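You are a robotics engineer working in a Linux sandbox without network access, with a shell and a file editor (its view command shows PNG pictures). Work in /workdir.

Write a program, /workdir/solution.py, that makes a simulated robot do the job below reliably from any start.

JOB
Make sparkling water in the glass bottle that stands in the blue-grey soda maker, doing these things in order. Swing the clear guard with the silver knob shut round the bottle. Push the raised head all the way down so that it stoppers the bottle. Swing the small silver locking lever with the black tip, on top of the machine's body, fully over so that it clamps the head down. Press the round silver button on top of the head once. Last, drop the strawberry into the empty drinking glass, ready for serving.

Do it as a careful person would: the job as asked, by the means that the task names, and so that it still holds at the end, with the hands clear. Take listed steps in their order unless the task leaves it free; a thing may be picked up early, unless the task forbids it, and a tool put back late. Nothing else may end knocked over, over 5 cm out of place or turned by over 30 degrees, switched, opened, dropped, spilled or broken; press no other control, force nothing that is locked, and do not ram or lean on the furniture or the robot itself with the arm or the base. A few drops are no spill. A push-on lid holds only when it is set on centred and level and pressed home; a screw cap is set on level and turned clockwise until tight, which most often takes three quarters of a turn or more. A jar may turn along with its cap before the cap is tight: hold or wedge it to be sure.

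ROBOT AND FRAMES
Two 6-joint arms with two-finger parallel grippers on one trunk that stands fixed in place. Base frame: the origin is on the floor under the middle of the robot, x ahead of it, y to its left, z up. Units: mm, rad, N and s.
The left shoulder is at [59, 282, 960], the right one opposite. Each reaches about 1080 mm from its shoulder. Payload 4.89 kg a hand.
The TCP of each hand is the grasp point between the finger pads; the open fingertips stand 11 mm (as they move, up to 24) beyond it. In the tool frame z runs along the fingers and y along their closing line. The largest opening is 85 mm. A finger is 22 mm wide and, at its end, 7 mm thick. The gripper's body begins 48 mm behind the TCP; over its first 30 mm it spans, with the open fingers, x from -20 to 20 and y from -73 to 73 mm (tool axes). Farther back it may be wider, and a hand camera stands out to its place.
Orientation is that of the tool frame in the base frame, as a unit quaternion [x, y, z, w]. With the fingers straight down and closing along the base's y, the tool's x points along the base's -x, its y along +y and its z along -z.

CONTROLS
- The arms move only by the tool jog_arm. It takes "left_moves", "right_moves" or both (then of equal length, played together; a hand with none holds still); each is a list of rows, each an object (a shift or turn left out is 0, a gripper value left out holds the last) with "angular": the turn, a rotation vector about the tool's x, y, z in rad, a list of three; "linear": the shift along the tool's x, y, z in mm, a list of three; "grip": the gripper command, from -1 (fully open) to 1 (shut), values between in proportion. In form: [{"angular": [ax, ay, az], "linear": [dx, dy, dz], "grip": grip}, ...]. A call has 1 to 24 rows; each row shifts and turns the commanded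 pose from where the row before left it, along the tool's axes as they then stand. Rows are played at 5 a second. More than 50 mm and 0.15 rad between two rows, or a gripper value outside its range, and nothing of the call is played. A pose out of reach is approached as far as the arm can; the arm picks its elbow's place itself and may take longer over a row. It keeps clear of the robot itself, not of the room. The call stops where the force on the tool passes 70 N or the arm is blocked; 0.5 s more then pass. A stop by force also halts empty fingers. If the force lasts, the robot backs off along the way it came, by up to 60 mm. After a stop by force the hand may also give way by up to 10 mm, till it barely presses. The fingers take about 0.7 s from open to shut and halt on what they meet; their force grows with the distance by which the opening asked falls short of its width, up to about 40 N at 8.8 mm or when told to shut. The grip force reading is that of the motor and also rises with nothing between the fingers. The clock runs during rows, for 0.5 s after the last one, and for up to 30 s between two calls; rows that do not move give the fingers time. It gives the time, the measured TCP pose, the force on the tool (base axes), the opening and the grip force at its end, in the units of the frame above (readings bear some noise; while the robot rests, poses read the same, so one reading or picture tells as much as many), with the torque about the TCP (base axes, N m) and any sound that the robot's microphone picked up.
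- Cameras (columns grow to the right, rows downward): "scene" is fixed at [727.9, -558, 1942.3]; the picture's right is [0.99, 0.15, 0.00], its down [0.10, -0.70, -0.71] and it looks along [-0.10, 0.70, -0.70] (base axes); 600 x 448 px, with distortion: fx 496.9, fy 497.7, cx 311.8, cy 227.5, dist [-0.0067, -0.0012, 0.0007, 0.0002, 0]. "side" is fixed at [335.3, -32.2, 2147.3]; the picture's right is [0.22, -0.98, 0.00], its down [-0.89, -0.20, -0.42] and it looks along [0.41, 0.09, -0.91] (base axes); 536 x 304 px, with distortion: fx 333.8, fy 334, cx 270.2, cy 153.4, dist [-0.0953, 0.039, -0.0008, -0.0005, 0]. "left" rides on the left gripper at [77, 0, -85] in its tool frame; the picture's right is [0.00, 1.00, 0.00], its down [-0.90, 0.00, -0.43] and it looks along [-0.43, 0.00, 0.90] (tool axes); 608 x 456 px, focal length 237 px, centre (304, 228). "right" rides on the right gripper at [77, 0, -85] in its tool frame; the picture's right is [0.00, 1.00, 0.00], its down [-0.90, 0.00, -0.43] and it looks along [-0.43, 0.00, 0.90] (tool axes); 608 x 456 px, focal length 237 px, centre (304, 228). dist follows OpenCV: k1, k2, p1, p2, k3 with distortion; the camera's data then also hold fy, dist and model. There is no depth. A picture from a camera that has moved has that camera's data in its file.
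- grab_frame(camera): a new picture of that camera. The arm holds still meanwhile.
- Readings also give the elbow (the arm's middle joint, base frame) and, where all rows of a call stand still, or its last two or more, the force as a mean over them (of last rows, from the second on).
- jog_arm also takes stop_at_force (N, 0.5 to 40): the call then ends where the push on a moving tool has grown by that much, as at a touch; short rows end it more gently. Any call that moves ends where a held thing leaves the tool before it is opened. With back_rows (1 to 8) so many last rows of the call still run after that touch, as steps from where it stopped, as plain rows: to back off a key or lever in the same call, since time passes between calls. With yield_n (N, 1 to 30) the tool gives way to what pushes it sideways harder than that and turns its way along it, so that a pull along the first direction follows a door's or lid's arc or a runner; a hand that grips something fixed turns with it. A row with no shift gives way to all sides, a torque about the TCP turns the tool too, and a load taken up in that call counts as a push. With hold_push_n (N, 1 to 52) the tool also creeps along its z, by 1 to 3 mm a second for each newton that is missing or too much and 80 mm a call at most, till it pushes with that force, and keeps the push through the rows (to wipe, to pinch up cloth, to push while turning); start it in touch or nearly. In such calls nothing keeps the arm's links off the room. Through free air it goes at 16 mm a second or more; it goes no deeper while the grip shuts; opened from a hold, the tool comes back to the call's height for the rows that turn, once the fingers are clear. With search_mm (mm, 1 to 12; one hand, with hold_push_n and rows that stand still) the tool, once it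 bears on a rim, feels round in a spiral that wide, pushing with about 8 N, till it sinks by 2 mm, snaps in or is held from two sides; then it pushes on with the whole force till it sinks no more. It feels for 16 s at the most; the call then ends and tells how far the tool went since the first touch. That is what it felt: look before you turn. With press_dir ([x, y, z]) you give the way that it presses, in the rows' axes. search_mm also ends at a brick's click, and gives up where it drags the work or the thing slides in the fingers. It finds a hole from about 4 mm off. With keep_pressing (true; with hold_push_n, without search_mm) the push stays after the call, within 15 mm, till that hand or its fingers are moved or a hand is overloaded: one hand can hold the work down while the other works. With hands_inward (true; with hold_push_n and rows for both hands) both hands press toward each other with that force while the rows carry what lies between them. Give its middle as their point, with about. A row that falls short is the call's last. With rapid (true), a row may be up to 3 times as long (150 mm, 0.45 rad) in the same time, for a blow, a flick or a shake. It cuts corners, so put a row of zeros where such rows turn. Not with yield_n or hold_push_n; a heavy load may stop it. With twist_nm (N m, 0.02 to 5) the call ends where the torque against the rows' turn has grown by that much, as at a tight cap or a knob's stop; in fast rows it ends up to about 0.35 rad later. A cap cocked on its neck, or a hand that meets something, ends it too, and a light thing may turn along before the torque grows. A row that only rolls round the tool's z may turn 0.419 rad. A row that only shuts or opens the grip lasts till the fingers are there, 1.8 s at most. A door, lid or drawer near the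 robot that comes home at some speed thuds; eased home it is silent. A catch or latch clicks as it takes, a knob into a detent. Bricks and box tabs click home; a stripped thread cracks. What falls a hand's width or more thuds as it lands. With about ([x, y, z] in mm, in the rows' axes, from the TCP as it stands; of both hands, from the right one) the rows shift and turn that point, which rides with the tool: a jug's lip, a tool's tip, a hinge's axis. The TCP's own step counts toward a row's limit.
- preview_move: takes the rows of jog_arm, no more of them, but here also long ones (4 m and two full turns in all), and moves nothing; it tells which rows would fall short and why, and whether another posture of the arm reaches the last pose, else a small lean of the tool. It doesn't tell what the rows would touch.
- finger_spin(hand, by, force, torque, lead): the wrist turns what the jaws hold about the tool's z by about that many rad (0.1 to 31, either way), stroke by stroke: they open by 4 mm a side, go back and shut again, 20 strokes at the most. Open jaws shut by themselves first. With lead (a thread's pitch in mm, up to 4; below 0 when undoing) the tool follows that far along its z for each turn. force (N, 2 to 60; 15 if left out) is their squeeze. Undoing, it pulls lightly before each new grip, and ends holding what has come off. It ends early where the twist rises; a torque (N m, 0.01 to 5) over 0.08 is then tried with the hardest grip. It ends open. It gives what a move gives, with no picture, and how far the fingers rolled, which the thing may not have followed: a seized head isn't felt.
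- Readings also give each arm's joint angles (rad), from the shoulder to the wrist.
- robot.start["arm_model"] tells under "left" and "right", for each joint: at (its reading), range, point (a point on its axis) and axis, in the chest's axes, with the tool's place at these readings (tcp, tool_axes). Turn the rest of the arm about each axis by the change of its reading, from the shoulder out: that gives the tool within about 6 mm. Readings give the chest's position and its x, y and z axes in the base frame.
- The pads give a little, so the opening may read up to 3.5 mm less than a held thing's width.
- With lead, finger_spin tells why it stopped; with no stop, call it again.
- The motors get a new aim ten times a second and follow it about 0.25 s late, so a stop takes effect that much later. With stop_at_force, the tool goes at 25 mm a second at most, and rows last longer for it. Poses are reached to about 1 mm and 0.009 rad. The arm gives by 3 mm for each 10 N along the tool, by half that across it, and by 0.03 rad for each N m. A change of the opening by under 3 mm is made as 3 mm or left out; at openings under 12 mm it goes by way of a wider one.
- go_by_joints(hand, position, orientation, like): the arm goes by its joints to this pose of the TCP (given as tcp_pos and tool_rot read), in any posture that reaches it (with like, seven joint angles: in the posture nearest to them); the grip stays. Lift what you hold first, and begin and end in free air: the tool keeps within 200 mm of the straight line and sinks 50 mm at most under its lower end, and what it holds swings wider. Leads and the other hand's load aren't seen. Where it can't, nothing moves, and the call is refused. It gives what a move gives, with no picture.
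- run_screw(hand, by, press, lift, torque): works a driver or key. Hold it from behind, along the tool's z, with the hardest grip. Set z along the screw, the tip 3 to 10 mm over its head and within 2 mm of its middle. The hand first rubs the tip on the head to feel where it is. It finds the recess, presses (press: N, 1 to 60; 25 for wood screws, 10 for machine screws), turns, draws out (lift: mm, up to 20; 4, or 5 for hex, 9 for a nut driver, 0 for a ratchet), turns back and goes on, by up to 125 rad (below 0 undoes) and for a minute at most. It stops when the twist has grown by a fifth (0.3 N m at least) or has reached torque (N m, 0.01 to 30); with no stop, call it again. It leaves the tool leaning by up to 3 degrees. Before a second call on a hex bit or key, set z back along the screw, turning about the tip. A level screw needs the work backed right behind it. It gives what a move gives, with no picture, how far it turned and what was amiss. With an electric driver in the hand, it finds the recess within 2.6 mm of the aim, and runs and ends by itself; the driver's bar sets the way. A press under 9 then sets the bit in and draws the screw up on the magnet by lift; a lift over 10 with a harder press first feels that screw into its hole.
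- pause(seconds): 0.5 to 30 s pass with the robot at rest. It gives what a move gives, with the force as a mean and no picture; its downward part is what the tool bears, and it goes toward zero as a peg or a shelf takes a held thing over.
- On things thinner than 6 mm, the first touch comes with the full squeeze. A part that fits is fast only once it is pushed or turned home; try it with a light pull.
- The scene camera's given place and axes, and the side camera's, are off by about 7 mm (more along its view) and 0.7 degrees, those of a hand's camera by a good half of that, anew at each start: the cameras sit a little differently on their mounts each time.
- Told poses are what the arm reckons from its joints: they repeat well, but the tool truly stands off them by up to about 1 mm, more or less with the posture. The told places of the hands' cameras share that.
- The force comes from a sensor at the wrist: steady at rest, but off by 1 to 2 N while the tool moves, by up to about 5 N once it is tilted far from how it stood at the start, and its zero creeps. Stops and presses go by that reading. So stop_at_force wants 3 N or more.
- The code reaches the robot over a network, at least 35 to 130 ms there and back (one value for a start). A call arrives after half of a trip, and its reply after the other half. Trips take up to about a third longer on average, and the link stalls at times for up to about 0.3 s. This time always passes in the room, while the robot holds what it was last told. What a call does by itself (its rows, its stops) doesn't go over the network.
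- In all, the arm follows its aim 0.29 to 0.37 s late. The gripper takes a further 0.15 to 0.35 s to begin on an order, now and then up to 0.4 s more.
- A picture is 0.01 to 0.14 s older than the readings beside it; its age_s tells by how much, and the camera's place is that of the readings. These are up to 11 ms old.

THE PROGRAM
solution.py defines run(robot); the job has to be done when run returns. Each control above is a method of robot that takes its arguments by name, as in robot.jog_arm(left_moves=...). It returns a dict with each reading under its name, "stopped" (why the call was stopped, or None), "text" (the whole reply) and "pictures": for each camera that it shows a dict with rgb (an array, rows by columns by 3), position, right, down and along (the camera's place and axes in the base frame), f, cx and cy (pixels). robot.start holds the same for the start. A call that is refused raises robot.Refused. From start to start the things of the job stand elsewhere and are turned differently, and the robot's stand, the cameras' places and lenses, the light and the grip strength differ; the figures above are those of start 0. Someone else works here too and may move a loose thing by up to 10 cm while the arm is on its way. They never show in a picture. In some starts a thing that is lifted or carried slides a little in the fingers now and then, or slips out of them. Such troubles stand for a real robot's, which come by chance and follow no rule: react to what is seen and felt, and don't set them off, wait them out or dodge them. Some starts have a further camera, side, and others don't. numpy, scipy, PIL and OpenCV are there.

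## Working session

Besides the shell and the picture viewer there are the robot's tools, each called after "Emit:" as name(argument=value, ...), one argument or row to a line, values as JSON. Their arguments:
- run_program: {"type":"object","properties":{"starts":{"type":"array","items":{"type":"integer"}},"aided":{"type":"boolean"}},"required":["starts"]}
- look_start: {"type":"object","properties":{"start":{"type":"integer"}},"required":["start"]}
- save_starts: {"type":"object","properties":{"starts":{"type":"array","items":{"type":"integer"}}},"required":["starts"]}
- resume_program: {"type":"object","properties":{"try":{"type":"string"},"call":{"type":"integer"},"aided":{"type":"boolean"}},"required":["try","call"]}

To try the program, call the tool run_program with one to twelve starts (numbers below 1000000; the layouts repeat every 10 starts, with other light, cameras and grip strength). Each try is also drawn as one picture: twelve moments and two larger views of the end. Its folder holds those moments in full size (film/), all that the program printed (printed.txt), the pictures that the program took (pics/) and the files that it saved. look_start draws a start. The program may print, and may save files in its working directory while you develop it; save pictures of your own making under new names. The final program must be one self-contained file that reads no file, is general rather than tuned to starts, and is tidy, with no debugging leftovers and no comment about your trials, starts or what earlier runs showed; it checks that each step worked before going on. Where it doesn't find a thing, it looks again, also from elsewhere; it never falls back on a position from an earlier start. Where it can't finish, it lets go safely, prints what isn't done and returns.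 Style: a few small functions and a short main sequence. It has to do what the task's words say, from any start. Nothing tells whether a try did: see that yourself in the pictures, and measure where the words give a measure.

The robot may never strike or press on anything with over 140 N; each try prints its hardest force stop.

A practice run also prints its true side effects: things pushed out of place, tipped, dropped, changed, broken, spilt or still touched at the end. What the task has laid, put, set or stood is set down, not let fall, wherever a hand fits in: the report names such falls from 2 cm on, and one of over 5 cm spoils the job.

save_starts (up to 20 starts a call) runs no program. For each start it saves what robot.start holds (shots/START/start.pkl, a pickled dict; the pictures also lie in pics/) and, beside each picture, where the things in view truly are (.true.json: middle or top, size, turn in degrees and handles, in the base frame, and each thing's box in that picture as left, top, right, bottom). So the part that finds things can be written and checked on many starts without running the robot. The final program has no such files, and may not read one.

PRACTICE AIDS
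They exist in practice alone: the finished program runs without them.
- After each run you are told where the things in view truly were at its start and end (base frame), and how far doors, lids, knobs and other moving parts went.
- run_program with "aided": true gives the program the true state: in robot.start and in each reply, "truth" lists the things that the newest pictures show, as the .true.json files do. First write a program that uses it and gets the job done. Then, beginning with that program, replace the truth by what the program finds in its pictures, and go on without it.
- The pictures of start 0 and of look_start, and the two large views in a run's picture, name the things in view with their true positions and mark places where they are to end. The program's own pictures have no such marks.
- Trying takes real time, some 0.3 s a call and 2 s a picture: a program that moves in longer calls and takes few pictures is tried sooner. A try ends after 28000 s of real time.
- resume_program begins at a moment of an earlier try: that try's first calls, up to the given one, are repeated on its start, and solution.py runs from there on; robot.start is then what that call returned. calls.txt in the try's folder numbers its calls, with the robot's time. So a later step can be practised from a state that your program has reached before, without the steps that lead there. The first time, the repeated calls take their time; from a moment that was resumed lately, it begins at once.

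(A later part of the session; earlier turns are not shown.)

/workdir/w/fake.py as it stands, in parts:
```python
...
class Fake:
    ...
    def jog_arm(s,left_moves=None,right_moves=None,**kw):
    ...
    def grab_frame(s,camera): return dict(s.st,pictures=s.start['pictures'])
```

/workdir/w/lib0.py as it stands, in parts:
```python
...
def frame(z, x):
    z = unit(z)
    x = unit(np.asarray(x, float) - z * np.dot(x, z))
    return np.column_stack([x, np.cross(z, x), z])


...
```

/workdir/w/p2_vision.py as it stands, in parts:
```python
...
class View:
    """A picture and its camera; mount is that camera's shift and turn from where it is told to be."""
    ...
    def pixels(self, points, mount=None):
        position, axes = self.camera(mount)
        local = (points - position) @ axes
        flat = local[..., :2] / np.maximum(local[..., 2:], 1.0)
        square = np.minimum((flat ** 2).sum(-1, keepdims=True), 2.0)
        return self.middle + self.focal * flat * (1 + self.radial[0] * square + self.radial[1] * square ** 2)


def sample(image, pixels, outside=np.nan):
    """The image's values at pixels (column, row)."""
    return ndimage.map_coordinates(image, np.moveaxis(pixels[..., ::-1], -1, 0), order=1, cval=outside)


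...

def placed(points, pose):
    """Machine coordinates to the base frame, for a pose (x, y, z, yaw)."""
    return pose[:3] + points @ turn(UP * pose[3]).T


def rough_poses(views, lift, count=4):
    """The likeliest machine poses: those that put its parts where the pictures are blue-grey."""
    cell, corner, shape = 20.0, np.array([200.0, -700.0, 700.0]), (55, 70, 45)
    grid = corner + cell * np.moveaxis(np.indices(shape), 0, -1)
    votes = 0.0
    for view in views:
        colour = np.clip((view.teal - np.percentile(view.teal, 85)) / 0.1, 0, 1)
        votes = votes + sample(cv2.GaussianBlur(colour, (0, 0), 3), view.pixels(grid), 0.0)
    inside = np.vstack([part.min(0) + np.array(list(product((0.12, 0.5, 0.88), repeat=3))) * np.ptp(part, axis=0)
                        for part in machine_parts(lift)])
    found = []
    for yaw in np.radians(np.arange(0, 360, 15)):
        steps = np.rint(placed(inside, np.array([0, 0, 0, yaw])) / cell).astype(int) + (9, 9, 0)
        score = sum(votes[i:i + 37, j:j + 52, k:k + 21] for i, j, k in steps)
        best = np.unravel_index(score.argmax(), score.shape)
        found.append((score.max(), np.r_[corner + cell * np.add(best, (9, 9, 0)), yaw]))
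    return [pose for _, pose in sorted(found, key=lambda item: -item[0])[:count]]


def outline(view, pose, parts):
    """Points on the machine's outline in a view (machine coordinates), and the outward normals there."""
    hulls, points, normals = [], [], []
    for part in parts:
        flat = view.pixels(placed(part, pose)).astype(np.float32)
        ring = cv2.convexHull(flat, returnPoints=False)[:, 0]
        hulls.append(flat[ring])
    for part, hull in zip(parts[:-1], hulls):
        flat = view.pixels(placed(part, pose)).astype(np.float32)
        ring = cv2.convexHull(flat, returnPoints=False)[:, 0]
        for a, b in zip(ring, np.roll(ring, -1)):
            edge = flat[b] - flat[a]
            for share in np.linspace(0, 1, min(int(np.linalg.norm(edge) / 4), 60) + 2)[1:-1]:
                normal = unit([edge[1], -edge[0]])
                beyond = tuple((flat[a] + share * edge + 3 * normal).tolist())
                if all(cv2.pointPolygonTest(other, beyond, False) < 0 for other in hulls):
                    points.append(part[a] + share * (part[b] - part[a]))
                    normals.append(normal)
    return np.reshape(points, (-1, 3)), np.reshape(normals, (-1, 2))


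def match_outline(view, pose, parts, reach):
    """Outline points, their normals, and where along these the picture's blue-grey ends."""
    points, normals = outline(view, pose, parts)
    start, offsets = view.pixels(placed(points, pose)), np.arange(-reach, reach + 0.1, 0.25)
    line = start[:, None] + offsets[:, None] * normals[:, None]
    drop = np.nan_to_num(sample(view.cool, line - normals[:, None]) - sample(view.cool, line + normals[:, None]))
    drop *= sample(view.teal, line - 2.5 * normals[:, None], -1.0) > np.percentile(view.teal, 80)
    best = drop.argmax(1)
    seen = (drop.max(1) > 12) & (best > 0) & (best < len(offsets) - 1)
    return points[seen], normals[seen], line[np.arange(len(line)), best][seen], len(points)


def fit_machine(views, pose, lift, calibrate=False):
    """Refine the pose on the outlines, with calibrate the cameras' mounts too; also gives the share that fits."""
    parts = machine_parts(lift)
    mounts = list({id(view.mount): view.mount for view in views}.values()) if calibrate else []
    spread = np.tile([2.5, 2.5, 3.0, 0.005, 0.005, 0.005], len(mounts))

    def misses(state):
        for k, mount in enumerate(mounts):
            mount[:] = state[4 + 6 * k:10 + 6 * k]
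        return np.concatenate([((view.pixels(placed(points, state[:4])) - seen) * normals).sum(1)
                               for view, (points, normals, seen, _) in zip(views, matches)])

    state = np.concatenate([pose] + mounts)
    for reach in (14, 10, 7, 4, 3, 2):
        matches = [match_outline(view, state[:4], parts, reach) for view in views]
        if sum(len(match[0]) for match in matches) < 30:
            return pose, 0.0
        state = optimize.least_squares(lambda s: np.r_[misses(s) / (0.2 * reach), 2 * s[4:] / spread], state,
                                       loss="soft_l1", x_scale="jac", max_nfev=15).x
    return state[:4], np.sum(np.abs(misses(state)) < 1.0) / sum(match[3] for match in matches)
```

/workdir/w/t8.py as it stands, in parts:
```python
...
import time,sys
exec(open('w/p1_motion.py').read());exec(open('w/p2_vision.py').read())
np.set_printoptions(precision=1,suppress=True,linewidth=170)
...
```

```bash
cd /workdir; cat > w/p1_motion.py <<'EOF'
"""Make sparkling water with the soda maker, then drop the strawberry into the glass.

Lengths are in mm. Machine coordinates are (front, side, height), from the point of the
worktop under the button; the locking lever is on the positive side. A pose of the tool is
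(position, axes), a pose of the machine (x, y, z, yaw).
"""
from itertools import product

import cv2
import numpy as np
from scipy import ndimage, optimize
from scipy.spatial.transform import Rotation

UP = np.array([0.0, 0.0, 1.0])

# The hand, in tool axes: its camera, and a corner of the shut fingertips.
CAMERA_AT = np.array([77.0, 0.0, -85.0])
TIP = np.array([11.0, 7.0, 24.0])

# The things, as they are built.
HEAD_TOP, HEAD_TRAVEL, BUTTON_TOP = 269.5, 154.0, 272.5
HINGE, KNOB_HEIGHT, KNOB_WIDTH = (50.0, -64.0), 120.0, 22.0
LEVER_PIVOT, PADDLE_RADIUS, PADDLE_HEIGHT = (-87.7, 42.4), 42.0, 289.0
GLASS_RADIUS, GLASS_HEIGHT = 32.0, 90.0
BERRY_RADIUS, BERRY_HEIGHT = 20.0, 29.0


class Failed(Exception):
    """A step of the job cannot be completed."""


# ---------------------------------------------------------------- geometry

def unit(v):
    return np.asarray(v, float) / np.linalg.norm(v)


def turn(vector):
    return cv2.Rodrigues(np.asarray(vector, float))[0]


def heading(angle):
    return np.array([np.cos(angle), np.sin(angle), 0.0])


def bearing(v):
    return np.arctan2(v[1], v[0])


def placed(points, pose):
    """Machine coordinates to the base frame."""
    return pose[:3] + np.asarray(points, float) @ turn(UP * pose[3]).T


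def tool_axes(azimuth, tilt, roll=0.0):
    """Fingers down, the wrist leaning by tilt toward azimuth; at roll 0 the camera is on that side."""
    return turn(UP * azimuth) @ turn([0, np.pi + tilt, 0]) @ turn(UP * (np.pi + roll))


def view_pose(eye, target, roll):
    """Tool pose whose camera, at eye, shows target clear of the fingers."""
    back = np.asarray(eye, float) - target
    axes = tool_axes(bearing(back), np.arccos(unit(back)[2]), roll) @ turn([0, 0.25, 0])
    return eye - axes @ CAMERA_AT, axes


def fingertip_pose(point, axes, toward):
    """Tool pose that puts the edge of the shut fingertips that leads in a direction at point."""
    side = np.sign(np.round(toward @ axes, 1))
    return point - axes @ (TIP * [side[0], side[1], 1]), axes


def backed(pose, distance):
    """The pose drawn back along the fingers."""
    return pose[0] - distance * pose[1][:, 2], pose[1]


def raised(pose, distance):
    return pose[0] + distance * UP, pose[1]


def box(low, high, pose):
    """An upright box as (centre, half sizes, axes), from two corners in the frame of a pose."""
    return placed(np.add(low, high) / 2, pose), np.subtract(high, low) / 2, turn(UP * pose[3])


def distance_to(boxes, points):
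    """Distance of each point from the nearest of the boxes."""
    return np.min([np.linalg.norm(np.maximum(np.abs((points - centre) @ axes) - half, 0), axis=-1)
                   for centre, half, axes in boxes], axis=0)


# ---------------------------------------------------------------- arms

def hand_balls(gap):
    """Balls (x, y, z, radius) in tool axes that cover the hand; the first two are the finger pads."""
    fingers = [(0, sign * y, z, radius) for y, z, radius in
               ((gap / 2 + 1, 13, 11), (gap / 2 + 6, -14, 15), (gap / 2 + 14, -36, 19), (gap / 4 + 32, -65, 22))
               for sign in (1, -1)]
    body = [(0, 0, -z, 43) for z in (115, 150, 190, 230, 265)]
    return np.array(fingers + body + [(0, 0, -75, 30), (82, 0, -96, 27), (-42, 0, -98, 26)], float)


class Arm:
    """One arm: its kinematics, its latest readings and its moves."""

    def __init__(self, robot, side):
        self.robot, self.side, self.outward = robot, side, 1 if side == "left" else -1
        model, chest = robot.start["arm_model"][side], np.array(robot.start["chest position"])
        self.joints = [i for i, axis in enumerate(model["axis"]) if np.any(axis)]
        self.zero = np.array(model["at"])[self.joints]
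        self.low, self.high = np.array(model["range"])[self.joints].T + [[0.15], [-0.15]]
        self.low[[2, 4]], self.high[4] = 0.3, np.pi - 0.3  # away from a stretched elbow or wrist
        self.points = np.array(model["point"])[self.joints] + chest
        self.spins = np.array([unit(model["axis"][i]) for i in self.joints])
        self.rest = model["tcp"] + chest, Rotation.from_matrix(np.transpose(model["tool_axes"])).as_matrix()
        self.read(robot.start)

    def read(self, reply):
        self.pos = np.array(reply[self.side + "_tcp_pos"], float)
        self.axes = Rotation.from_quat(reply[self.side + "_tool_rot"]).as_matrix()
        self.q = np.array(reply[self.side + "_joint angles"])[self.joints]
        self.gap = reply[self.side + "_finger_gap"]
        self.squeeze = reply[self.side + "_grasp_force"]

    def forward(self, q):
        """Tool position and axes, and a point on and the direction of each joint's axis."""
        rot, shift, points, spins = np.eye(3), np.zeros(3), [], []
        for spin, point, angle in zip(self.spins, self.points, q - self.zero):
            points.append(rot @ point + shift)
            spins.append(rot @ spin)
            rot = rot @ turn(spin * angle)
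            shift = points[-1] - rot @ point
        return rot @ self.rest[0] + shift, rot @ self.rest[1], np.array(points), np.array(spins)

    def solve(self, pose, q):
        """Joint angles for a pose, searched from q; None where it is out of comfortable reach."""
        for _ in range(30):
            pos, axes, points, spins = self.forward(q)
            error = np.r_[(pose[0] - pos) / 300, cv2.Rodrigues(pose[1] @ axes.T)[0].ravel()]
            if np.abs(error).max() < 2e-3:
                return q if self.low[5] < q[5] < self.high[5] else None
            jacobian = np.vstack([np.cross(spins, pos - points).T / 300, spins.T])
            step = jacobian.T @ np.linalg.solve(jacobian @ jacobian.T + 2e-3 * np.eye(6), error)
            q = q + step * min(1.0, 0.5 / np.abs(step).max())
            q = np.r_[np.clip(q, self.low, self.high)[:5], (q[5] + np.pi) % (2 * np.pi) - np.pi]
        return None

    def postures(self, poses):
        """Joint angles along the poses, or None where the arm can't follow them."""
        found = []
        for pose in poses:
            q = self.solve(pose, found[-1] if found else self.zero)
            if q is None or (found and np.abs(q - found[-1]).max() > 1.5):
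                return None
            found.append(q)
        return found

    def balls(self, q, gap):
        """Centres and radii of balls that cover the hand, the wrist and the forearm."""
        pos, axes, points, _ = self.forward(q)
        hand, wrist = hand_balls(gap), pos - 242 * axes[:, 2]
        links = np.vstack([np.linspace(points[2], points[3], 7),
                           points[3] + np.outer([-0.2, 0.35, 0.7], points[4] - points[3]),
                           wrist + np.outer([0.4, 0.8, 1.25], points[4] - wrist)])
        return np.vstack([pos + hand[:, :3] @ axes.T, links]), np.r_[hand[:, 3], np.full(len(links), 48.0)]

    def jog(self, rows, **options):
        """Play rows and note any click; tells whether they were stopped early."""
        self.clicked = False
        for first in range(0, len(rows), 24):
            reply = self.robot.jog_arm(**{self.side + "_moves": rows[first:first + 24]}, **options)
            self.read(reply)
            self.clicked |= "click" in reply["text"]
            LOG(self, reply)  # DEV
            if reply["stopped"]:
                return True
        return False

    def move(self, poses, step=40.0, force=None):
        """Go straight from pose to pose, step mm a row; tells whether something stopped the hand."""
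        rows, pos, axes = [], self.pos, self.axes
        for to_pos, to_axes in poses:
            swing = Rotation.from_matrix(axes.T @ to_axes).as_rotvec()
            count = int(max(np.linalg.norm(to_pos - pos) / step, np.linalg.norm(swing) / 0.14)) + 1
            rows += [{"linear": ((to_pos - pos) @ axes @ turn(swing * k / count) / count).tolist(),
                      "angular": (swing / count).tolist()} for k in range(count)]
            pos, axes = to_pos, to_axes
        return self.jog(rows, **({"stop_at_force": force} if force else {}))

    def open_to(self, gap):
        if abs(gap - self.gap) > 1:
            self.jog([{"grip": float(np.clip(1 - gap / 42.5, -1, 1))}])


class Scene:
    """The two arms, and what is known of the things on the worktop."""

    def __init__(self, robot):
        self.robot = robot
        self.arms = [Arm(robot, "left"), Arm(robot, "right")]
        self.mounts = {camera: np.zeros(6) for camera in robot.start["pictures"]}
        self.machine = self.guard = self.glass = self.berry = self.leaves = None
        self.lift, self.views = HEAD_TRAVEL, []

    def point(self, front, side, height):
        return placed((front, side, height), self.machine)

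    def guard_frame(self, angle):
        return np.r_[self.point(*HINGE, 0), self.machine[3] - angle]

    def knob(self, angle):
        """The middle of the guard's knob when the guard is open by angle."""
        return placed((23, 109, KNOB_HEIGHT), self.guard_frame(angle))

    def guard_boxes(self, angles):
        return [box(low, (2, 130, 224), self.guard_frame(angle))
                for angle in angles for low in ((-2, 0, 18), (-67, 126, 18))]

    def obstacles(self):
        head = UP * self.lift
        parts = [((-145, -65, 0), (-15, 65, 270)), ((-15, -65, 0), (55, 65, 18)), ((-15, -66, 0), (52, 42, 224)),
                 ((-126, -13, 270), (-100, 13, 468)), ((-95, 35, 270), (-33, 97, 298)),
                 ((-70, -65, 200) + head, (50, 65, 270) + head), ((50, -45, 252) + head, (90, 45, 266) + head),
                 ((-134, -20, 270) + head, (-38, 20, 300) + head)]
        boxes = [box(low, high, self.machine) for low, high in parts]
        boxes += self.guard_boxes(np.linspace(0, 2.1, 8) if self.guard is None else [self.guard])
        if self.glass is not None:
            boxes += [box((-33, -14, 0), (33, 14, GLASS_HEIGHT), np.r_[self.glass, k * np.pi / 4]) for k in range(4)]
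        return boxes

    def room(self, arm, postures, gap, floor, touching=False):
        """Free room round the arm in each posture, above a floor that high over the worktop."""
        balls = [arm.balls(q, gap) for q in postures]
        centres, radii = np.array([b[0] for b in balls]), balls[0][1]
        other = self.arms[arm is self.arms[0]]
        far_centres, far_radii = other.balls(other.q, other.gap)
        room = (np.linalg.norm(centres[:, :, None] - far_centres, axis=-1) - far_radii - 25).min(-1)
        if self.machine is not None:
            room = np.min([room, distance_to(self.obstacles(), centres), centres[..., 2] - self.machine[2] - floor], 0)
        return (room - radii)[:, 2 if touching else 0:].min(1)

    def choose(self, options, path, gap, touching=False, enough=12.0):
        """The first option (arm, ...) whose path has room enough, else the one with most room."""
        best, most = None, 2.0
        for option in options:
            postures = option[0].postures(path(*option[1:]))
            room = self.room(option[0], postures, gap, -40, touching).min() if postures else 0.0
            if room > most:
                best, most = option, room
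            if room >= enough:
                break
        if best is None:
            raise Failed("no arm gets there with room to spare")
        NOTE("choose", best[0].side, np.array(best[1:]), "room", round(most))  # DEV
        return best

    def free_way(self, arm, goal):
        """Postures that lead the arm to a goal posture, by a detour where the direct way is tight."""
        ends = self.room(arm, [arm.q, goal], arm.gap, 25)
        random = np.random.default_rng(0)
        for spread in np.linspace(0, 1, 400):
            via = np.clip((arm.q + goal) / 2 + spread * random.normal(size=6), arm.low, arm.high)
            way = np.vstack([np.linspace(a, b, int(np.abs(b - a).max() / 0.07) + 2)[1:]
                             for a, b in ((arm.q, via), (via, goal))])
            needed = np.min([end - 4 + 60 * np.abs(way - q).max(1) for end, q in zip(ends, (arm.q, goal))], axis=0)
            if np.all(self.room(arm, way, arm.gap, 25) >= np.minimum(needed, 25)):
                NOTE("way", arm.side, "spread", round(spread, 2), "rows", len(way))  # DEV
                return way
        raise Failed("no free way for the arm")

    def travel(self, arm, pose):
        """Take the hand to a pose through free air; tells whether it got there."""
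        goal = arm.solve(pose, arm.zero)
        if goal is None:
            raise Failed("a pose is out of reach")
        if np.abs(goal - arm.q).max() > 0.01:
            arm.move([arm.forward(q)[:2] for q in self.free_way(arm, goal)[:-1]] + [pose], 48)
        return np.linalg.norm(arm.pos - pose[0]) < 10

    def park(self, arm, aim=(660.0, 0.0, 1100.0)):
        """Draw the arm back to where its camera overlooks the worktop."""
        self.travel(arm, view_pose(np.array([360.0, arm.outward * 350, 1430]), np.array(aim), -arm.outward * 1.2))

    def picture(self, camera):
        return View(self.robot.grab_frame(camera=camera)["pictures"][camera], self.mounts[camera])
EOF
python3 - <<'EOF'
s=open('w/p2_vision.py').read()
a=s.index('def placed');b=s.index('def rough_poses')
s=s[:a]+s[b:]
s=s.replace("def rough_poses(views, lift, count=4)","def rough_poses(views, lift)").replace("[:count]]","[:3]]")
a=s.index('def outline');b=s.index('def match_outline')
s=s[:a]+'''def outline(view, pose, parts):
    """Points on the machine's outline in a view (machine coordinates), and the outward normals there."""
    flats = [view.pixels(placed(part, pose)).astype(np.float32) for part in parts]
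    rings = [cv2.convexHull(flat, returnPoints=False)[:, 0] for flat in flats]
    hulls, points, normals = [flat[ring] for flat, ring in zip(flats, rings)], [], []
    for part, flat, ring in zip(parts[:-1], flats, rings):  # the bracket only hides other edges
        for a, b in zip(ring, np.roll(ring, -1)):
            edge = flat[b] - flat[a]
            for share in np.linspace(0, 1, min(int(np.linalg.norm(edge) / 4), 60) + 2)[1:-1]:
                normal = unit([edge[1], -edge[0]])
                beyond = tuple((flat[a] + share * edge + 3 * normal).tolist())
                if all(cv2.pointPolygonTest(hull, beyond, False) < 0 for hull in hulls):
                    points.append(part[a] + share * (part[b] - part[a]))
                    normals.append(normal)
    return np.reshape(points, (-1, 3)), np.reshape(normals, (-1, 2))


'''+s[b:]
s=s.replace("return np.sum(np.abs","XX").replace("return state[:4], np.sum(np.abs(misses(state)) < 1.0) / sum(match[3] for match in matches)","return state[:4], np.sum(np.abs(misses(state)) < 1.0) / max(sum(match[3] for match in matches), 200)")
s=s.replace('''    return points[seen], normals[seen], line[np.arange(len(line)), best][seen], len(points)''','''    in_picture = np.isfinite(sample(view.cool, start)).sum()
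    return points[seen], normals[seen], line[np.arange(len(line)), best][seen], in_picture''')
open('w/p2_vision.py','w').write(s)
EOF
cat > w/p3_things.py <<'EOF'


# ---------------------------------------------------------------- finding the other things

CELL = 1.5


def worktop_grid(scene, height):
    """Points at this height over all of the worktop that the hands reach."""
    x, y = np.meshgrid(np.arange(250, 1050, CELL), np.arange(-550, 550, CELL), indexing="ij")
    return np.stack([x, y, np.full(x.shape, scene.machine[2] + height)], -1)


def peak(scores):
    """The cell that the views' score maps agree on best, and its score."""
    score = np.tensordot([0.3, 0.7], np.sort(scores, axis=0)[-2:], 1)
    best = np.unravel_index(score.argmax(), score.shape)
    NOTE("peak", round(score.max(), 2), "next", round(score[np.hypot(*(np.indices(score.shape).T - best).T) > 33].max(), 2), np.array([s[best] for s in scores]))  # DEV
    return best, score[best]


def find_glass(scene, views):
    """The middle of the glass's foot, found by its bright rim; None where no rim shows."""
    grid, scores = worktop_grid(scene, GLASS_HEIGHT - 2), []
    free = distance_to([box((-145, -65, 0), (55, 65, 200), scene.machine)], grid) > 20
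    for view in views:
        pale, score = sample(np.log(view.rgb[..., 2] + 20), view.pixels(grid)), 0.0
        for angle in np.linspace(0, 2 * np.pi, 32, endpoint=False):
            inner, rim, outer = (np.roll(pale, np.rint(-heading(angle)[:2] * radius / CELL).astype(int), (0, 1))
                                 for radius in GLASS_RADIUS + np.array([-6, 0, 6]))
            score += np.nan_to_num(np.clip((rim - np.maximum(inner, outer)) / 0.1, 0, 1)) / 32
        scores.append(cv2.GaussianBlur(score, (0, 0), 0.8) * free)
    best, score = peak(scores)
    return np.r_[grid[best][:2], scene.machine[2]] if score > 0.48 else None


def berry_colours(view):
    """Masks of the strawberry's red and of its leaves' green."""
    red, green, blue = cv2.split(cv2.GaussianBlur(view.rgb, (0, 0), 0.7))
    return (((red > 1.9 * green + 5) & (red > 1.9 * blue + 5)).astype(np.float32),
            ((green > 1.05 * red) & (green > 1.3 * blue + 3)).astype(np.float32))


def find_berry(scene, views):
    """The point under the strawberry and the bearing of its leaves, each None where it isn't seen."""
    grid = worktop_grid(scene, BERRY_HEIGHT / 2)
    maps = [[sample(mask, view.pixels(grid), 0.0) for mask in berry_colours(view)] for view in views]
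    scores = [cv2.blur(red, (15, 15)) - 1.5 * cv2.blur(red, (61, 61)) for red, _ in maps]
    best, score = peak(scores)
    if score < 0.48:
        return None, None
    near = np.linalg.norm(grid - grid[best], axis=-1) < 32
    trust = [(s[best] > 0.45) / np.linalg.norm(view.position - grid[best]) ** 3 for s, view in zip(scores, views)]
    red, green = np.average([[mask[near] for mask in masks] for masks in maps], axis=0, weights=trust)
    middle = np.average(grid[near], axis=0, weights=red + 0.5 * green)
    leaves = np.average(grid[near], axis=0, weights=green) - middle if green.sum() > 4 else np.zeros(3)
    return np.r_[middle[:2], scene.machine[2]], bearing(leaves) if np.linalg.norm(leaves) > 7 else None


def find_guard(scene, views):
    """How far the guard is open, found by the glints of its silver knob; None where no knob shows."""
    angles = np.radians(np.arange(0, 121))
    knobs, scores = np.array([scene.knob(angle) for angle in angles]), []
    spots = np.array([(x, y) for x, y in product(range(-8, 9, 2), repeat=2) if x * x + y * y <= 72])
    for view in views:
        grey = np.log(view.rgb.mean(-1) + 20)
        busy = np.minimum(*(np.abs(cv2.Sobel(grey, cv2.CV_32F, *order)) for order in ((1, 0), (0, 1))))
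        scores.append(sample(busy, view.pixels(knobs[:, None] + spots @ view.axes.T[:2]), 0.15).mean(1))
    score = np.exp(np.mean(np.log(np.add(scores, 0.01)), axis=0))
    NOTE("guard", np.degrees(angles[score.argmax()]).round(), score.max().round(2), "next", score[np.abs(angles - angles[score.argmax()]) > 0.25].max().round(2))  # DEV
    return angles[score.argmax()] if score.max() > 0.25 else None


def is_bare(scene, point):
    """Whether the pictures show plain wood round this point of the worktop."""
    patch = point + np.array([(x, y, 0) for x, y in product(range(-30, 31, 6), repeat=2)])
    colours = [[sample(view.rgb[..., k], view.pixels(patch), 0.0) for k in range(3)] for view in scene.views]
    return sum(np.all((red > 1.4 * blue) & (green > 0.6 * red) & (red > 70)) for red, green, blue in colours) >= 2


# ---------------------------------------------------------------- looking

def observe(scene, more=(), calibrate=False):
    """Look with all cameras and bring the scene up to date; tells whether the machine was seen."""
    scene.views = views = [scene.picture(camera) for camera in scene.mounts] + list(more)
    guesses = rough_poses(views, scene.lift) + ([] if scene.machine is None else [scene.machine])
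    pose, share = max((fit_machine(views, guess, scene.lift) for guess in guesses), key=lambda fit: fit[1])
    if calibrate:
        pose, share = fit_machine(views, pose, scene.lift, calibrate)
    elif scene.machine is not None:
        pose[2] = scene.machine[2]
    if share > 0.2:
        scene.machine = pose
    NOTE("machine", pose * [1, 1, 1, 57.3], "share", round(share, 2))  # DEV
    if scene.machine is not None:
        scene.glass = find_glass(scene, views)
        scene.berry, scene.leaves = find_berry(scene, views)
        NOTE("glass", scene.glass, "berry", scene.berry, scene.leaves and round(np.degrees(scene.leaves)))  # DEV
    return share > 0.2


def look_closer(scene, attempt=0):
    """Two views of the machine and its surroundings from each hand, from new places at each attempt."""
    def path(azimuth, roll):
        return [view_pose(scene.point(-20, 0, 440) + (330 + 40 * attempt) * heading(azimuth),
                          scene.point(-10, 0, 190 - 60 * attempt), roll)]

    views = []
    for arm in scene.arms:
        toward = bearing(arm.points[1] - scene.machine[:3])
        for swing, way in ((0.15, 1), (-0.6, -1)):
            options = [(arm, toward + arm.outward * (swing - 0.25 * attempt) * share, arm.outward * way * roll)
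                       for share in (1, 0.5) for roll in (1.5, 1.0, 0.5, 0.0)]
            scene.travel(arm, path(*scene.choose(options, path, arm.gap, enough=40)[1:])[0])
            views.append(scene.picture(arm.side))
        scene.park(arm)
    return views


def survey(scene):
    """Find the machine and its guard, and calibrate the cameras on it."""
    for aim in ((660, 0, 1100), (660, 200, 1000), (660, -200, 1000)):
        for arm in scene.arms:
            scene.park(arm, aim)
        if observe(scene):
            break
    else:
        raise Failed("the soda maker was not found")
    for attempt in range(3):
        if observe(scene, look_closer(scene, attempt), calibrate=True):
            scene.guard = find_guard(scene, scene.views)
            if scene.guard is not None:
                return
    raise Failed("the guard's knob was not found")


def search(scene, *things):
    """Make sure that these things of the scene are located, looking from elsewhere if they aren't."""
    for attempt in range(4):
        missing = [thing for thing in things if getattr(scene, thing) is None]
        if not missing:
            return
        for arm in scene.arms:
            scene.park(arm)
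        observe(scene, look_closer(scene, attempt - 1) if attempt else ())
    if any(getattr(scene, thing) is None for thing in things):
        raise Failed("the " + " and the ".join(missing) + " could not be found")


def approach(scene, options, path, gap):
    """Bring a hand to the start of a path at the machine, as it stands then; gives the arm and the path."""
    for _ in range(4):
        arm, *choice = scene.choose(options(), path, gap, touching=True)
        scene.park(scene.arms[arm is scene.arms[0]])
        arm.open_to(gap)
        scene.travel(arm, path(*choice)[0])
        if observe(scene) and np.linalg.norm(path(*choice)[0][0] - arm.pos) < 15:
            return arm, choice
        scene.park(arm)
        observe(scene)
    raise Failed("the hand could not be lined up with the machine")
EOF
cat > w/p4_steps.py <<'EOF'


# ---------------------------------------------------------------- the soda maker

def shut_guard(scene):
    def grasp(angle, tilt, roll):
        return backed((scene.knob(angle), tool_axes(scene.machine[3] - angle, tilt, roll)), 17)

    def path(*choice):
        swing = [grasp(angle, *choice) for angle in np.linspace(scene.guard, 0.08, 12)]
        return [backed(swing[0], 70)] + swing + [backed(swing[-1], 70)]

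    for _ in range(4):
        clear_guard_swing(scene)
        arm, choice = approach(scene, lambda: product(scene.arms, (0.6, 0.8, 0.4, 1.0), (0.0, np.pi)), path, 45)
        start, *swing, _ = path(*choice)
        if not berry_in_swing(scene) and not arm.move([start, swing[0]], 5, force=6):
            arm.open_to(KNOB_WIDTH - 4)
            if abs(arm.gap - KNOB_WIDTH) < 3 and not arm.move(swing, 5, force=15):
                arm.move([grasp(-0.07, *choice)], 1.5, force=6)
            arm.open_to(45)
        arm.move([backed((arm.pos, arm.axes), 70)])
        scene.guard = None
        scene.park(arm)
        observe(scene)
        scene.guard = find_guard(scene, scene.views)
        if scene.guard is None:
            survey(scene)
        if scene.guard < 0.07:
            return
    raise Failed("the guard does not stay shut")


def lower_head(scene):
    def press(height, side, swing, tilt):
        return fingertip_pose(scene.point(18, side, height), tool_axes(scene.machine[3] + swing, tilt), -UP)

    def options():
        return product(scene.arms, (-38, 38), (0.0, 0.6, -0.6, 1.2, -1.2), (0.8, 1.0))

    def path(*choice):
        return [press(HEAD_TOP + scene.lift + 30, *choice), press(HEAD_TOP + scene.lift, *choice)]

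    arm, choice = approach(scene, options, path, 0)
    blocked = arm.move([path(*choice)[0], press(HEAD_TOP + 10, *choice)], 5, force=20)
    if not blocked:
        arm.move([press(HEAD_TOP - 12, *choice)], 1.5, force=14)
    scene.lift = max(arm.pos[2] - press(HEAD_TOP, *choice)[0][2], 0.0)
    arm.move([raised((arm.pos, arm.axes), 50)])
    NOTE("lift", scene.lift)  # DEV
    if scene.lift > 5:
        raise Failed(f"the head stopped {scene.lift:.0f} mm short")


def lock_head(scene):
    def push(angle, swing, tilt, roll):
        yaw = scene.machine[3]
        point = (scene.point(*LEVER_PIVOT, PADDLE_HEIGHT) + PADDLE_RADIUS * heading(yaw + angle)
                 + 3 * heading(yaw + angle + np.pi / 2))
        return fingertip_pose(point, tool_axes(yaw + np.pi / 2 + swing, tilt, roll), heading(yaw - np.pi / 4))

    def options():
        return product(scene.arms[::-1], (0.0, -0.3, 0.3), (0.7, 0.9, 0.5), (np.pi / 2, -np.pi / 2))

    def path(*choice):
        arc = [push(angle, *choice) for angle in np.linspace(1.83, 0.12, 13)]
        return [raised(arc[0], 50)] + arc

    for _ in range(3):
        arm, choice = approach(scene, options, path, 0)
        felt = arm.move(path(*choice), 4, force=8) or arm.move([push(-0.2, *choice)], 1.2, force=5)
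        short = (arm.pos - push(0, *choice)[0]) @ heading(scene.machine[3] + np.pi / 2)
        NOTE("lever", felt, short)  # DEV
        clear = arm.pos + 8 * heading(scene.machine[3] + np.pi / 2), arm.axes
        arm.move([clear, raised(clear, 50)], 15)
        if felt and abs(short) < 5:
            return
    raise Failed("the lever did not come up against its stop")


def press_button(scene):
    def press(height, swing, tilt, roll):
        return fingertip_pose(scene.point(0, 0, height), tool_axes(scene.machine[3] + swing, tilt, roll), -UP)

    def options():
        return product(scene.arms[::-1], (np.pi / 2, 0.8, 0.0, -0.8), (0.7, 0.9), (np.pi / 2, -np.pi / 2))

    def path(*choice):
        return [press(BUTTON_TOP + 55, *choice), press(BUTTON_TOP + 8, *choice)]

    arm, choice = approach(scene, options, path, 0)
    arm.move(path(*choice), 15)
    felt = arm.move([press(BUTTON_TOP - 10, *choice)], 1.2, force=6)
    depth = press(BUTTON_TOP, *choice)[0][2] - arm.pos[2]
    NOTE("button", felt, depth, arm.clicked)  # DEV
    pressed = arm.clicked or (felt and 0 < depth < 5)
    arm.move([path(*choice)[0]], 15)
    scene.park(arm)
    if not pressed:
        raise Failed("the button did not click")


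# ---------------------------------------------------------------- the strawberry

def holds_berry(arm):
    return arm.gap > 15 and arm.squeeze > 1.0


def berry_pose(point, azimuth, tilt):
    """Tool pose that holds the strawberry, lying on point, between the ends of the pads."""
    return backed((point + UP * BERRY_HEIGHT / 2, tool_axes(azimuth, tilt)), 15.5)


def grasp_options(scene, arms):
    """Ways to take the strawberry, the upright ones across its width first."""
    along = np.pi if scene.leaves is None else scene.leaves
    options = product(arms, along + np.radians(np.arange(0, 360, 15)), (0.0, 0.25, -0.25, 0.45, -0.45))
    return sorted(options, key=lambda o: round(abs(np.sin(o[1] - along)) + abs(o[2]), 2) + 0.1 * np.cos(o[1]))


def pick_berry(scene, arms):
    """Take the strawberry with one of the arms and lift it a little; gives that arm, or None after a miss."""
    def path(*choice):
        grasp = berry_pose(scene.berry, *choice)
        return [backed(grasp, 85), backed(grasp, 40), grasp]

    arm, *choice = scene.choose(grasp_options(scene, arms), path, 54)
    scene.park(scene.arms[arm is scene.arms[0]])
    arm.open_to(54)
    aimed = scene.berry
    scene.travel(arm, path(*choice)[0])
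    observe(scene)
    if scene.berry is None or np.linalg.norm(scene.berry - aimed) > 12:
        return None
    arm.move(path(*choice)[:2], 20)
    if not arm.move(path(*choice)[2:], 4, force=5):
        for gap in range(42, 17, -3):
            arm.open_to(gap)
            if arm.squeeze > 2.5:
                break
    arm.move([backed((arm.pos, arm.axes), 12)], 6)
    if holds_berry(arm):
        return arm
    withdraw(scene, arm)
    return None


def withdraw(scene, arm):
    """Open the fingers, draw them back and look at what they have left."""
    arm.open_to(max(arm.gap, 46))
    arm.move([backed((arm.pos, arm.axes), 85)], 20)
    observe(scene)


def berry_in_swing(scene, point=None, margin=BERRY_RADIUS + 5):
    point = scene.berry if point is None else point
    swept = scene.guard_boxes(np.linspace(0, scene.guard, 40))
    return point is not None and distance_to(swept, point + UP * 20) < margin


def clear_guard_swing(scene):
    """Set the strawberry aside if the guard would sweep it along."""
    for _ in range(5):
        search(scene, "berry")
        if not berry_in_swing(scene):
            return
        shifts = [length * heading(angle) for length in (40, 60, 80, 110, 150) for angle in np.arange(0, 6.2, 0.3)]
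        spots = [spot for spot in scene.berry + np.array(shifts) if not berry_in_swing(scene, spot, 50)
                 and distance_to(scene.obstacles(), np.linspace(scene.berry, spot, 8)[3:] + UP * 20).min() > 45
                 and is_bare(scene, spot)]
        if not spots:
            raise Failed("no place to set the strawberry out of the guard's way")
        arm = pick_berry(scene, scene.arms)
        if arm:
            taken = berry_pose(scene.berry, 0, 0)[0] - scene.berry
            lowest = arm.pos + 12 * arm.axes[:, 2]

            def path(spot):
                return [(lowest + (spots[spot] - scene.berry) * share + UP * 10, arm.axes) for share in (0.5, 1)]

            over = path(scene.choose([(arm, k) for k in range(len(spots))], path, 46)[1])[-1]
            arm.move([over], 8)
            arm.move([raised(over, -10)], 2, force=3)
            withdraw(scene, arm)
            scene.park(arm)
    raise Failed("the strawberry still lies in the guard's way")


def release_path(scene, azimuth):
    """Tool poses from where the hand's camera sees the glass's rim to where the fingertips are just above it."""
    release = scene.glass + UP * (GLASS_HEIGHT + 4 + TIP[2]), tool_axes(azimuth, 0)
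    return [(release[0] + 50 * UP - 25 * heading(azimuth), release[1]), raised(release, 25), release]


def release_options(arms, azimuth):
    return [(arm, azimuth + turn_by) for arm in arms for turn_by in sorted(np.arange(-3.0, 3.1, 0.25), key=abs)]


def drop_into_glass(scene, arm):
    """Carry the held strawberry to the glass and let go over its rim."""
    def path(azimuth):
        return release_path(scene, azimuth)

    arm.move([backed((arm.pos, arm.axes), 70)], 20)
    for _ in range(4):
        search(scene, "glass")
        if not holds_berry(arm):
            break
        _, azimuth = scene.choose(release_options([arm], bearing(arm.axes[:, 0])), path, 46)
        aimed = scene.glass
        scene.travel(arm, path(azimuth)[0])
        observe(scene)
        if holds_berry(arm) and scene.glass is not None and np.linalg.norm(scene.glass - aimed) < 12:
            look, above, release = path(azimuth)
            if not arm.move([above], 15) and not arm.move([release], 3, force=4):
                arm.open_to(46)
            arm.move([above, look], 15)
    observe(scene)


def serve_berry(scene):
    for _ in range(7):
        search(scene, "berry", "glass")
        if np.linalg.norm(scene.berry - scene.glass) < GLASS_RADIUS - 5:
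            return
        arms = [arm for arm in scene.arms[::-1]
                if any(arm.postures(release_path(scene, azimuth)) for _, azimuth in release_options([arm], np.pi))]
        arms.sort(key=lambda arm: -arm.outward * scene.glass[1])
        arm = pick_berry(scene, arms)
        if arm:
            drop_into_glass(scene, arm)
            if holds_berry(arm):
                raise Failed("the hand could not be lined up with the glass")
    raise Failed("the strawberry did not end up in the glass")


# ---------------------------------------------------------------- the job

def let_go(scene):
    """Leave both hands empty and clear of the work."""
    for arm in scene.arms:
        scene.park(arm)


def run(robot):
    scene = Scene(robot)
    steps = [(survey, "find the soda maker"), (shut_guard, "shut the guard"), (lower_head, "push the head down"),
             (lock_head, "swing the locking lever over"), (press_button, "press the button"),
             (serve_berry, "drop the strawberry into the glass")]
    try:
        while steps:
            NOTE("=====", steps[0][1])  # DEV
            steps[0][0](scene)
            steps.pop(0)
    except (Failed, robot.Refused) as trouble:
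        print(f"Stopped: {trouble}. Not done: " + ", ".join(name for _, name in steps) + ".")
    let_go(scene)
EOF
cat > w/dev.py <<'EOF'


_LOG = open("log.txt", "w")
np.set_printoptions(precision=2, suppress=True, linewidth=200)


def NOTE(*a):
    print(*a, file=_LOG, flush=True)


def LOG(arm, r):
    extra = [l[:170] for l in r["text"].split("\n") if not l.startswith(("left_", "right_", "chest", "t:", "left joints", "right joints"))]
    NOTE("  t", r["t"], arm.side[0], arm.pos, "F", r[arm.side + "_force"], "gap", arm.gap, arm.squeeze, *extra)
EOF
cat > w/build.sh <<'EOF'
#!/bin/bash
# build.sh dev|final
cd /workdir
if [ "$1" = final ]; then cat w/p1_motion.py w/p2_vision.py w/p3_things.py w/p4_steps.py | grep -v '# DEV$' > solution.py
else cat w/p1_motion.py w/p2_vision.py w/p3_things.py w/p4_steps.py w/dev.py > solution.py; fi
python3 -m py_compile solution.py && wc -l solution.py
EOF
chmod +x w/build.sh; w/build.sh dev
```

```text
841 solution.py
```

Emit:
run_program(
  starts=[20,25],
)

```text
start 20: the program ran to its end; ended at 43 s after 22 calls; force stops 0; side effects: none; picture: runs/008_start20/film.png
truly, at the start (base frame, mm): soda maker guard middle [713.0, 155.0, 1073.0], turned to 90.0 degrees (shut 0.0, open 120.0); soda maker head middle [781.0, 11.0, 1349.0], slid to 153.7 (shut 0.0, open 155.0); soda maker head lock middle [786.0, -88.0, 1231.0], turned to 90.0 degrees (shut 0.0, open 90.0); soda maker button middle [771.0, 21.0, 1377.0], slid to -0.0 (shut 0.0, open 2.0); strawberry middle [559.0, 24.0, 967.0], turned 152.0 degrees; juice glass middle [696.0, -120.0, 997.0], turned 71.0 degrees; cork middle [735.0, -255.0, 972.0], turned 135.0 degrees; carafe middle [778.0, 14.0, 1056.0], turned -135.0 degrees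; soda maker middle [803.0, -11.0, 1186.0], turned -135.0 degrees; paper towel roll middle [469.0, 218.0, 789.0], turned 142.0 degrees
truly, at the end (base frame, mm): soda maker guard middle [713.0, 155.0, 1073.0], turned to 90.0 degrees (shut 0.0, open 120.0); soda maker head middle [781.0, 11.0, 1349.0], slid to 153.7 (shut 0.0, open 155.0); soda maker head lock middle [786.0, -88.0, 1231.0], turned to 90.0 degrees (shut 0.0, open 90.0); soda maker button middle [771.0, 21.0, 1377.0], slid to -0.0 (shut 0.0, open 2.0); strawberry middle [559.0, 24.0, 967.0], turned 152.0 degrees; juice glass middle [696.0, -120.0, 997.0], turned 71.0 degrees
truly, parts that move: soda maker guard turns from 0 (shut) to 120 (open) degrees: 90 at the start, 90 to 90 on the way, 90 at the end; soda maker head slides from 0 (shut) to 155 (open) mm: 153.7 at the start, 153.7 to 153.7 on the way, 153.7 at the end; soda maker head lock turns from 0 (shut) to 90 (open) degrees: 90 at the start, 90 to 90 on the way, 90 at the end; soda maker button slides from 0 (shut) to 2 (open) mm: -0 at the start, -0 to -0 on the way, -0 at the end
Stopped: no arm gets there with room to spare. Not done: shut the guard, push the head down, swing the locking lever over, press the button, drop the strawberry into the glass.

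start 25: the program ran to its end; ended at 132 s after 83 calls; force stops 0; side effects: none; picture: runs/008_start25/film.png
truly, at the start (base frame, mm): soda maker guard middle [677.0, 120.0, 1073.0], turned to 90.0 degrees (shut 0.0, open 120.0); soda maker head middle [745.0, -24.0, 1349.0], slid to 153.7 (shut 0.0, open 155.0); soda maker head lock middle [750.0, -124.0, 1231.0], turned to 90.0 degrees (shut 0.0, open 90.0); soda maker button middle [735.0, -14.0, 1377.0], slid to -0.0 (shut 0.0, open 2.0); strawberry middle [608.0, 58.0, 967.0], turned 154.0 degrees; juice glass middle [684.0, -145.0, 997.0], turned -175.0 degrees; cork middle [700.0, -290.0, 972.0], turned 135.0 degrees; soda maker middle [767.0, -46.0, 1186.0], turned -135.0 degrees; carafe middle [742.0, -21.0, 1056.0], turned -135.0 degrees
truly, at the end (base frame, mm): soda maker guard middle [677.0, 120.0, 1073.0], turned to 90.0 degrees (shut 0.0, open 120.0); soda maker head middle [745.0, -24.0, 1349.0], slid to 153.7 (shut 0.0, open 155.0); soda maker head lock middle [750.0, -124.0, 1231.0], turned to 90.0 degrees (shut 0.0, open 90.0); soda maker button middle [735.0, -14.0, 1377.0], slid to -0.0 (shut 0.0, open 2.0); strawberry middle [552.0, 28.0, 967.0], turned 154.0 degrees; juice glass middle [684.0, -145.0, 997.0], turned -175.0 degrees
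truly, parts that move: soda maker guard turns from 0 (shut) to 120 (open) degrees: 90 at the start, 90 to 90 on the way, 90 at the end; soda maker head slides from 0 (shut) to 155 (open) mm: 153.7 at the start, 153.7 to 153.7 on the way, 153.7 at the end; soda maker head lock turns from 0 (shut) to 90 (open) degrees: 90 at the start, 90 to 90 on the way, 90 at the end; soda maker button slides from 0 (shut) to 2 (open) mm: -0 at the start, -0 to -0 on the way, -0 at the end
Stopped: no arm gets there with room to spare. Not done: shut the guard, push the head down, swing the locking lever over, press the button, drop the strawberry into the glass.
```

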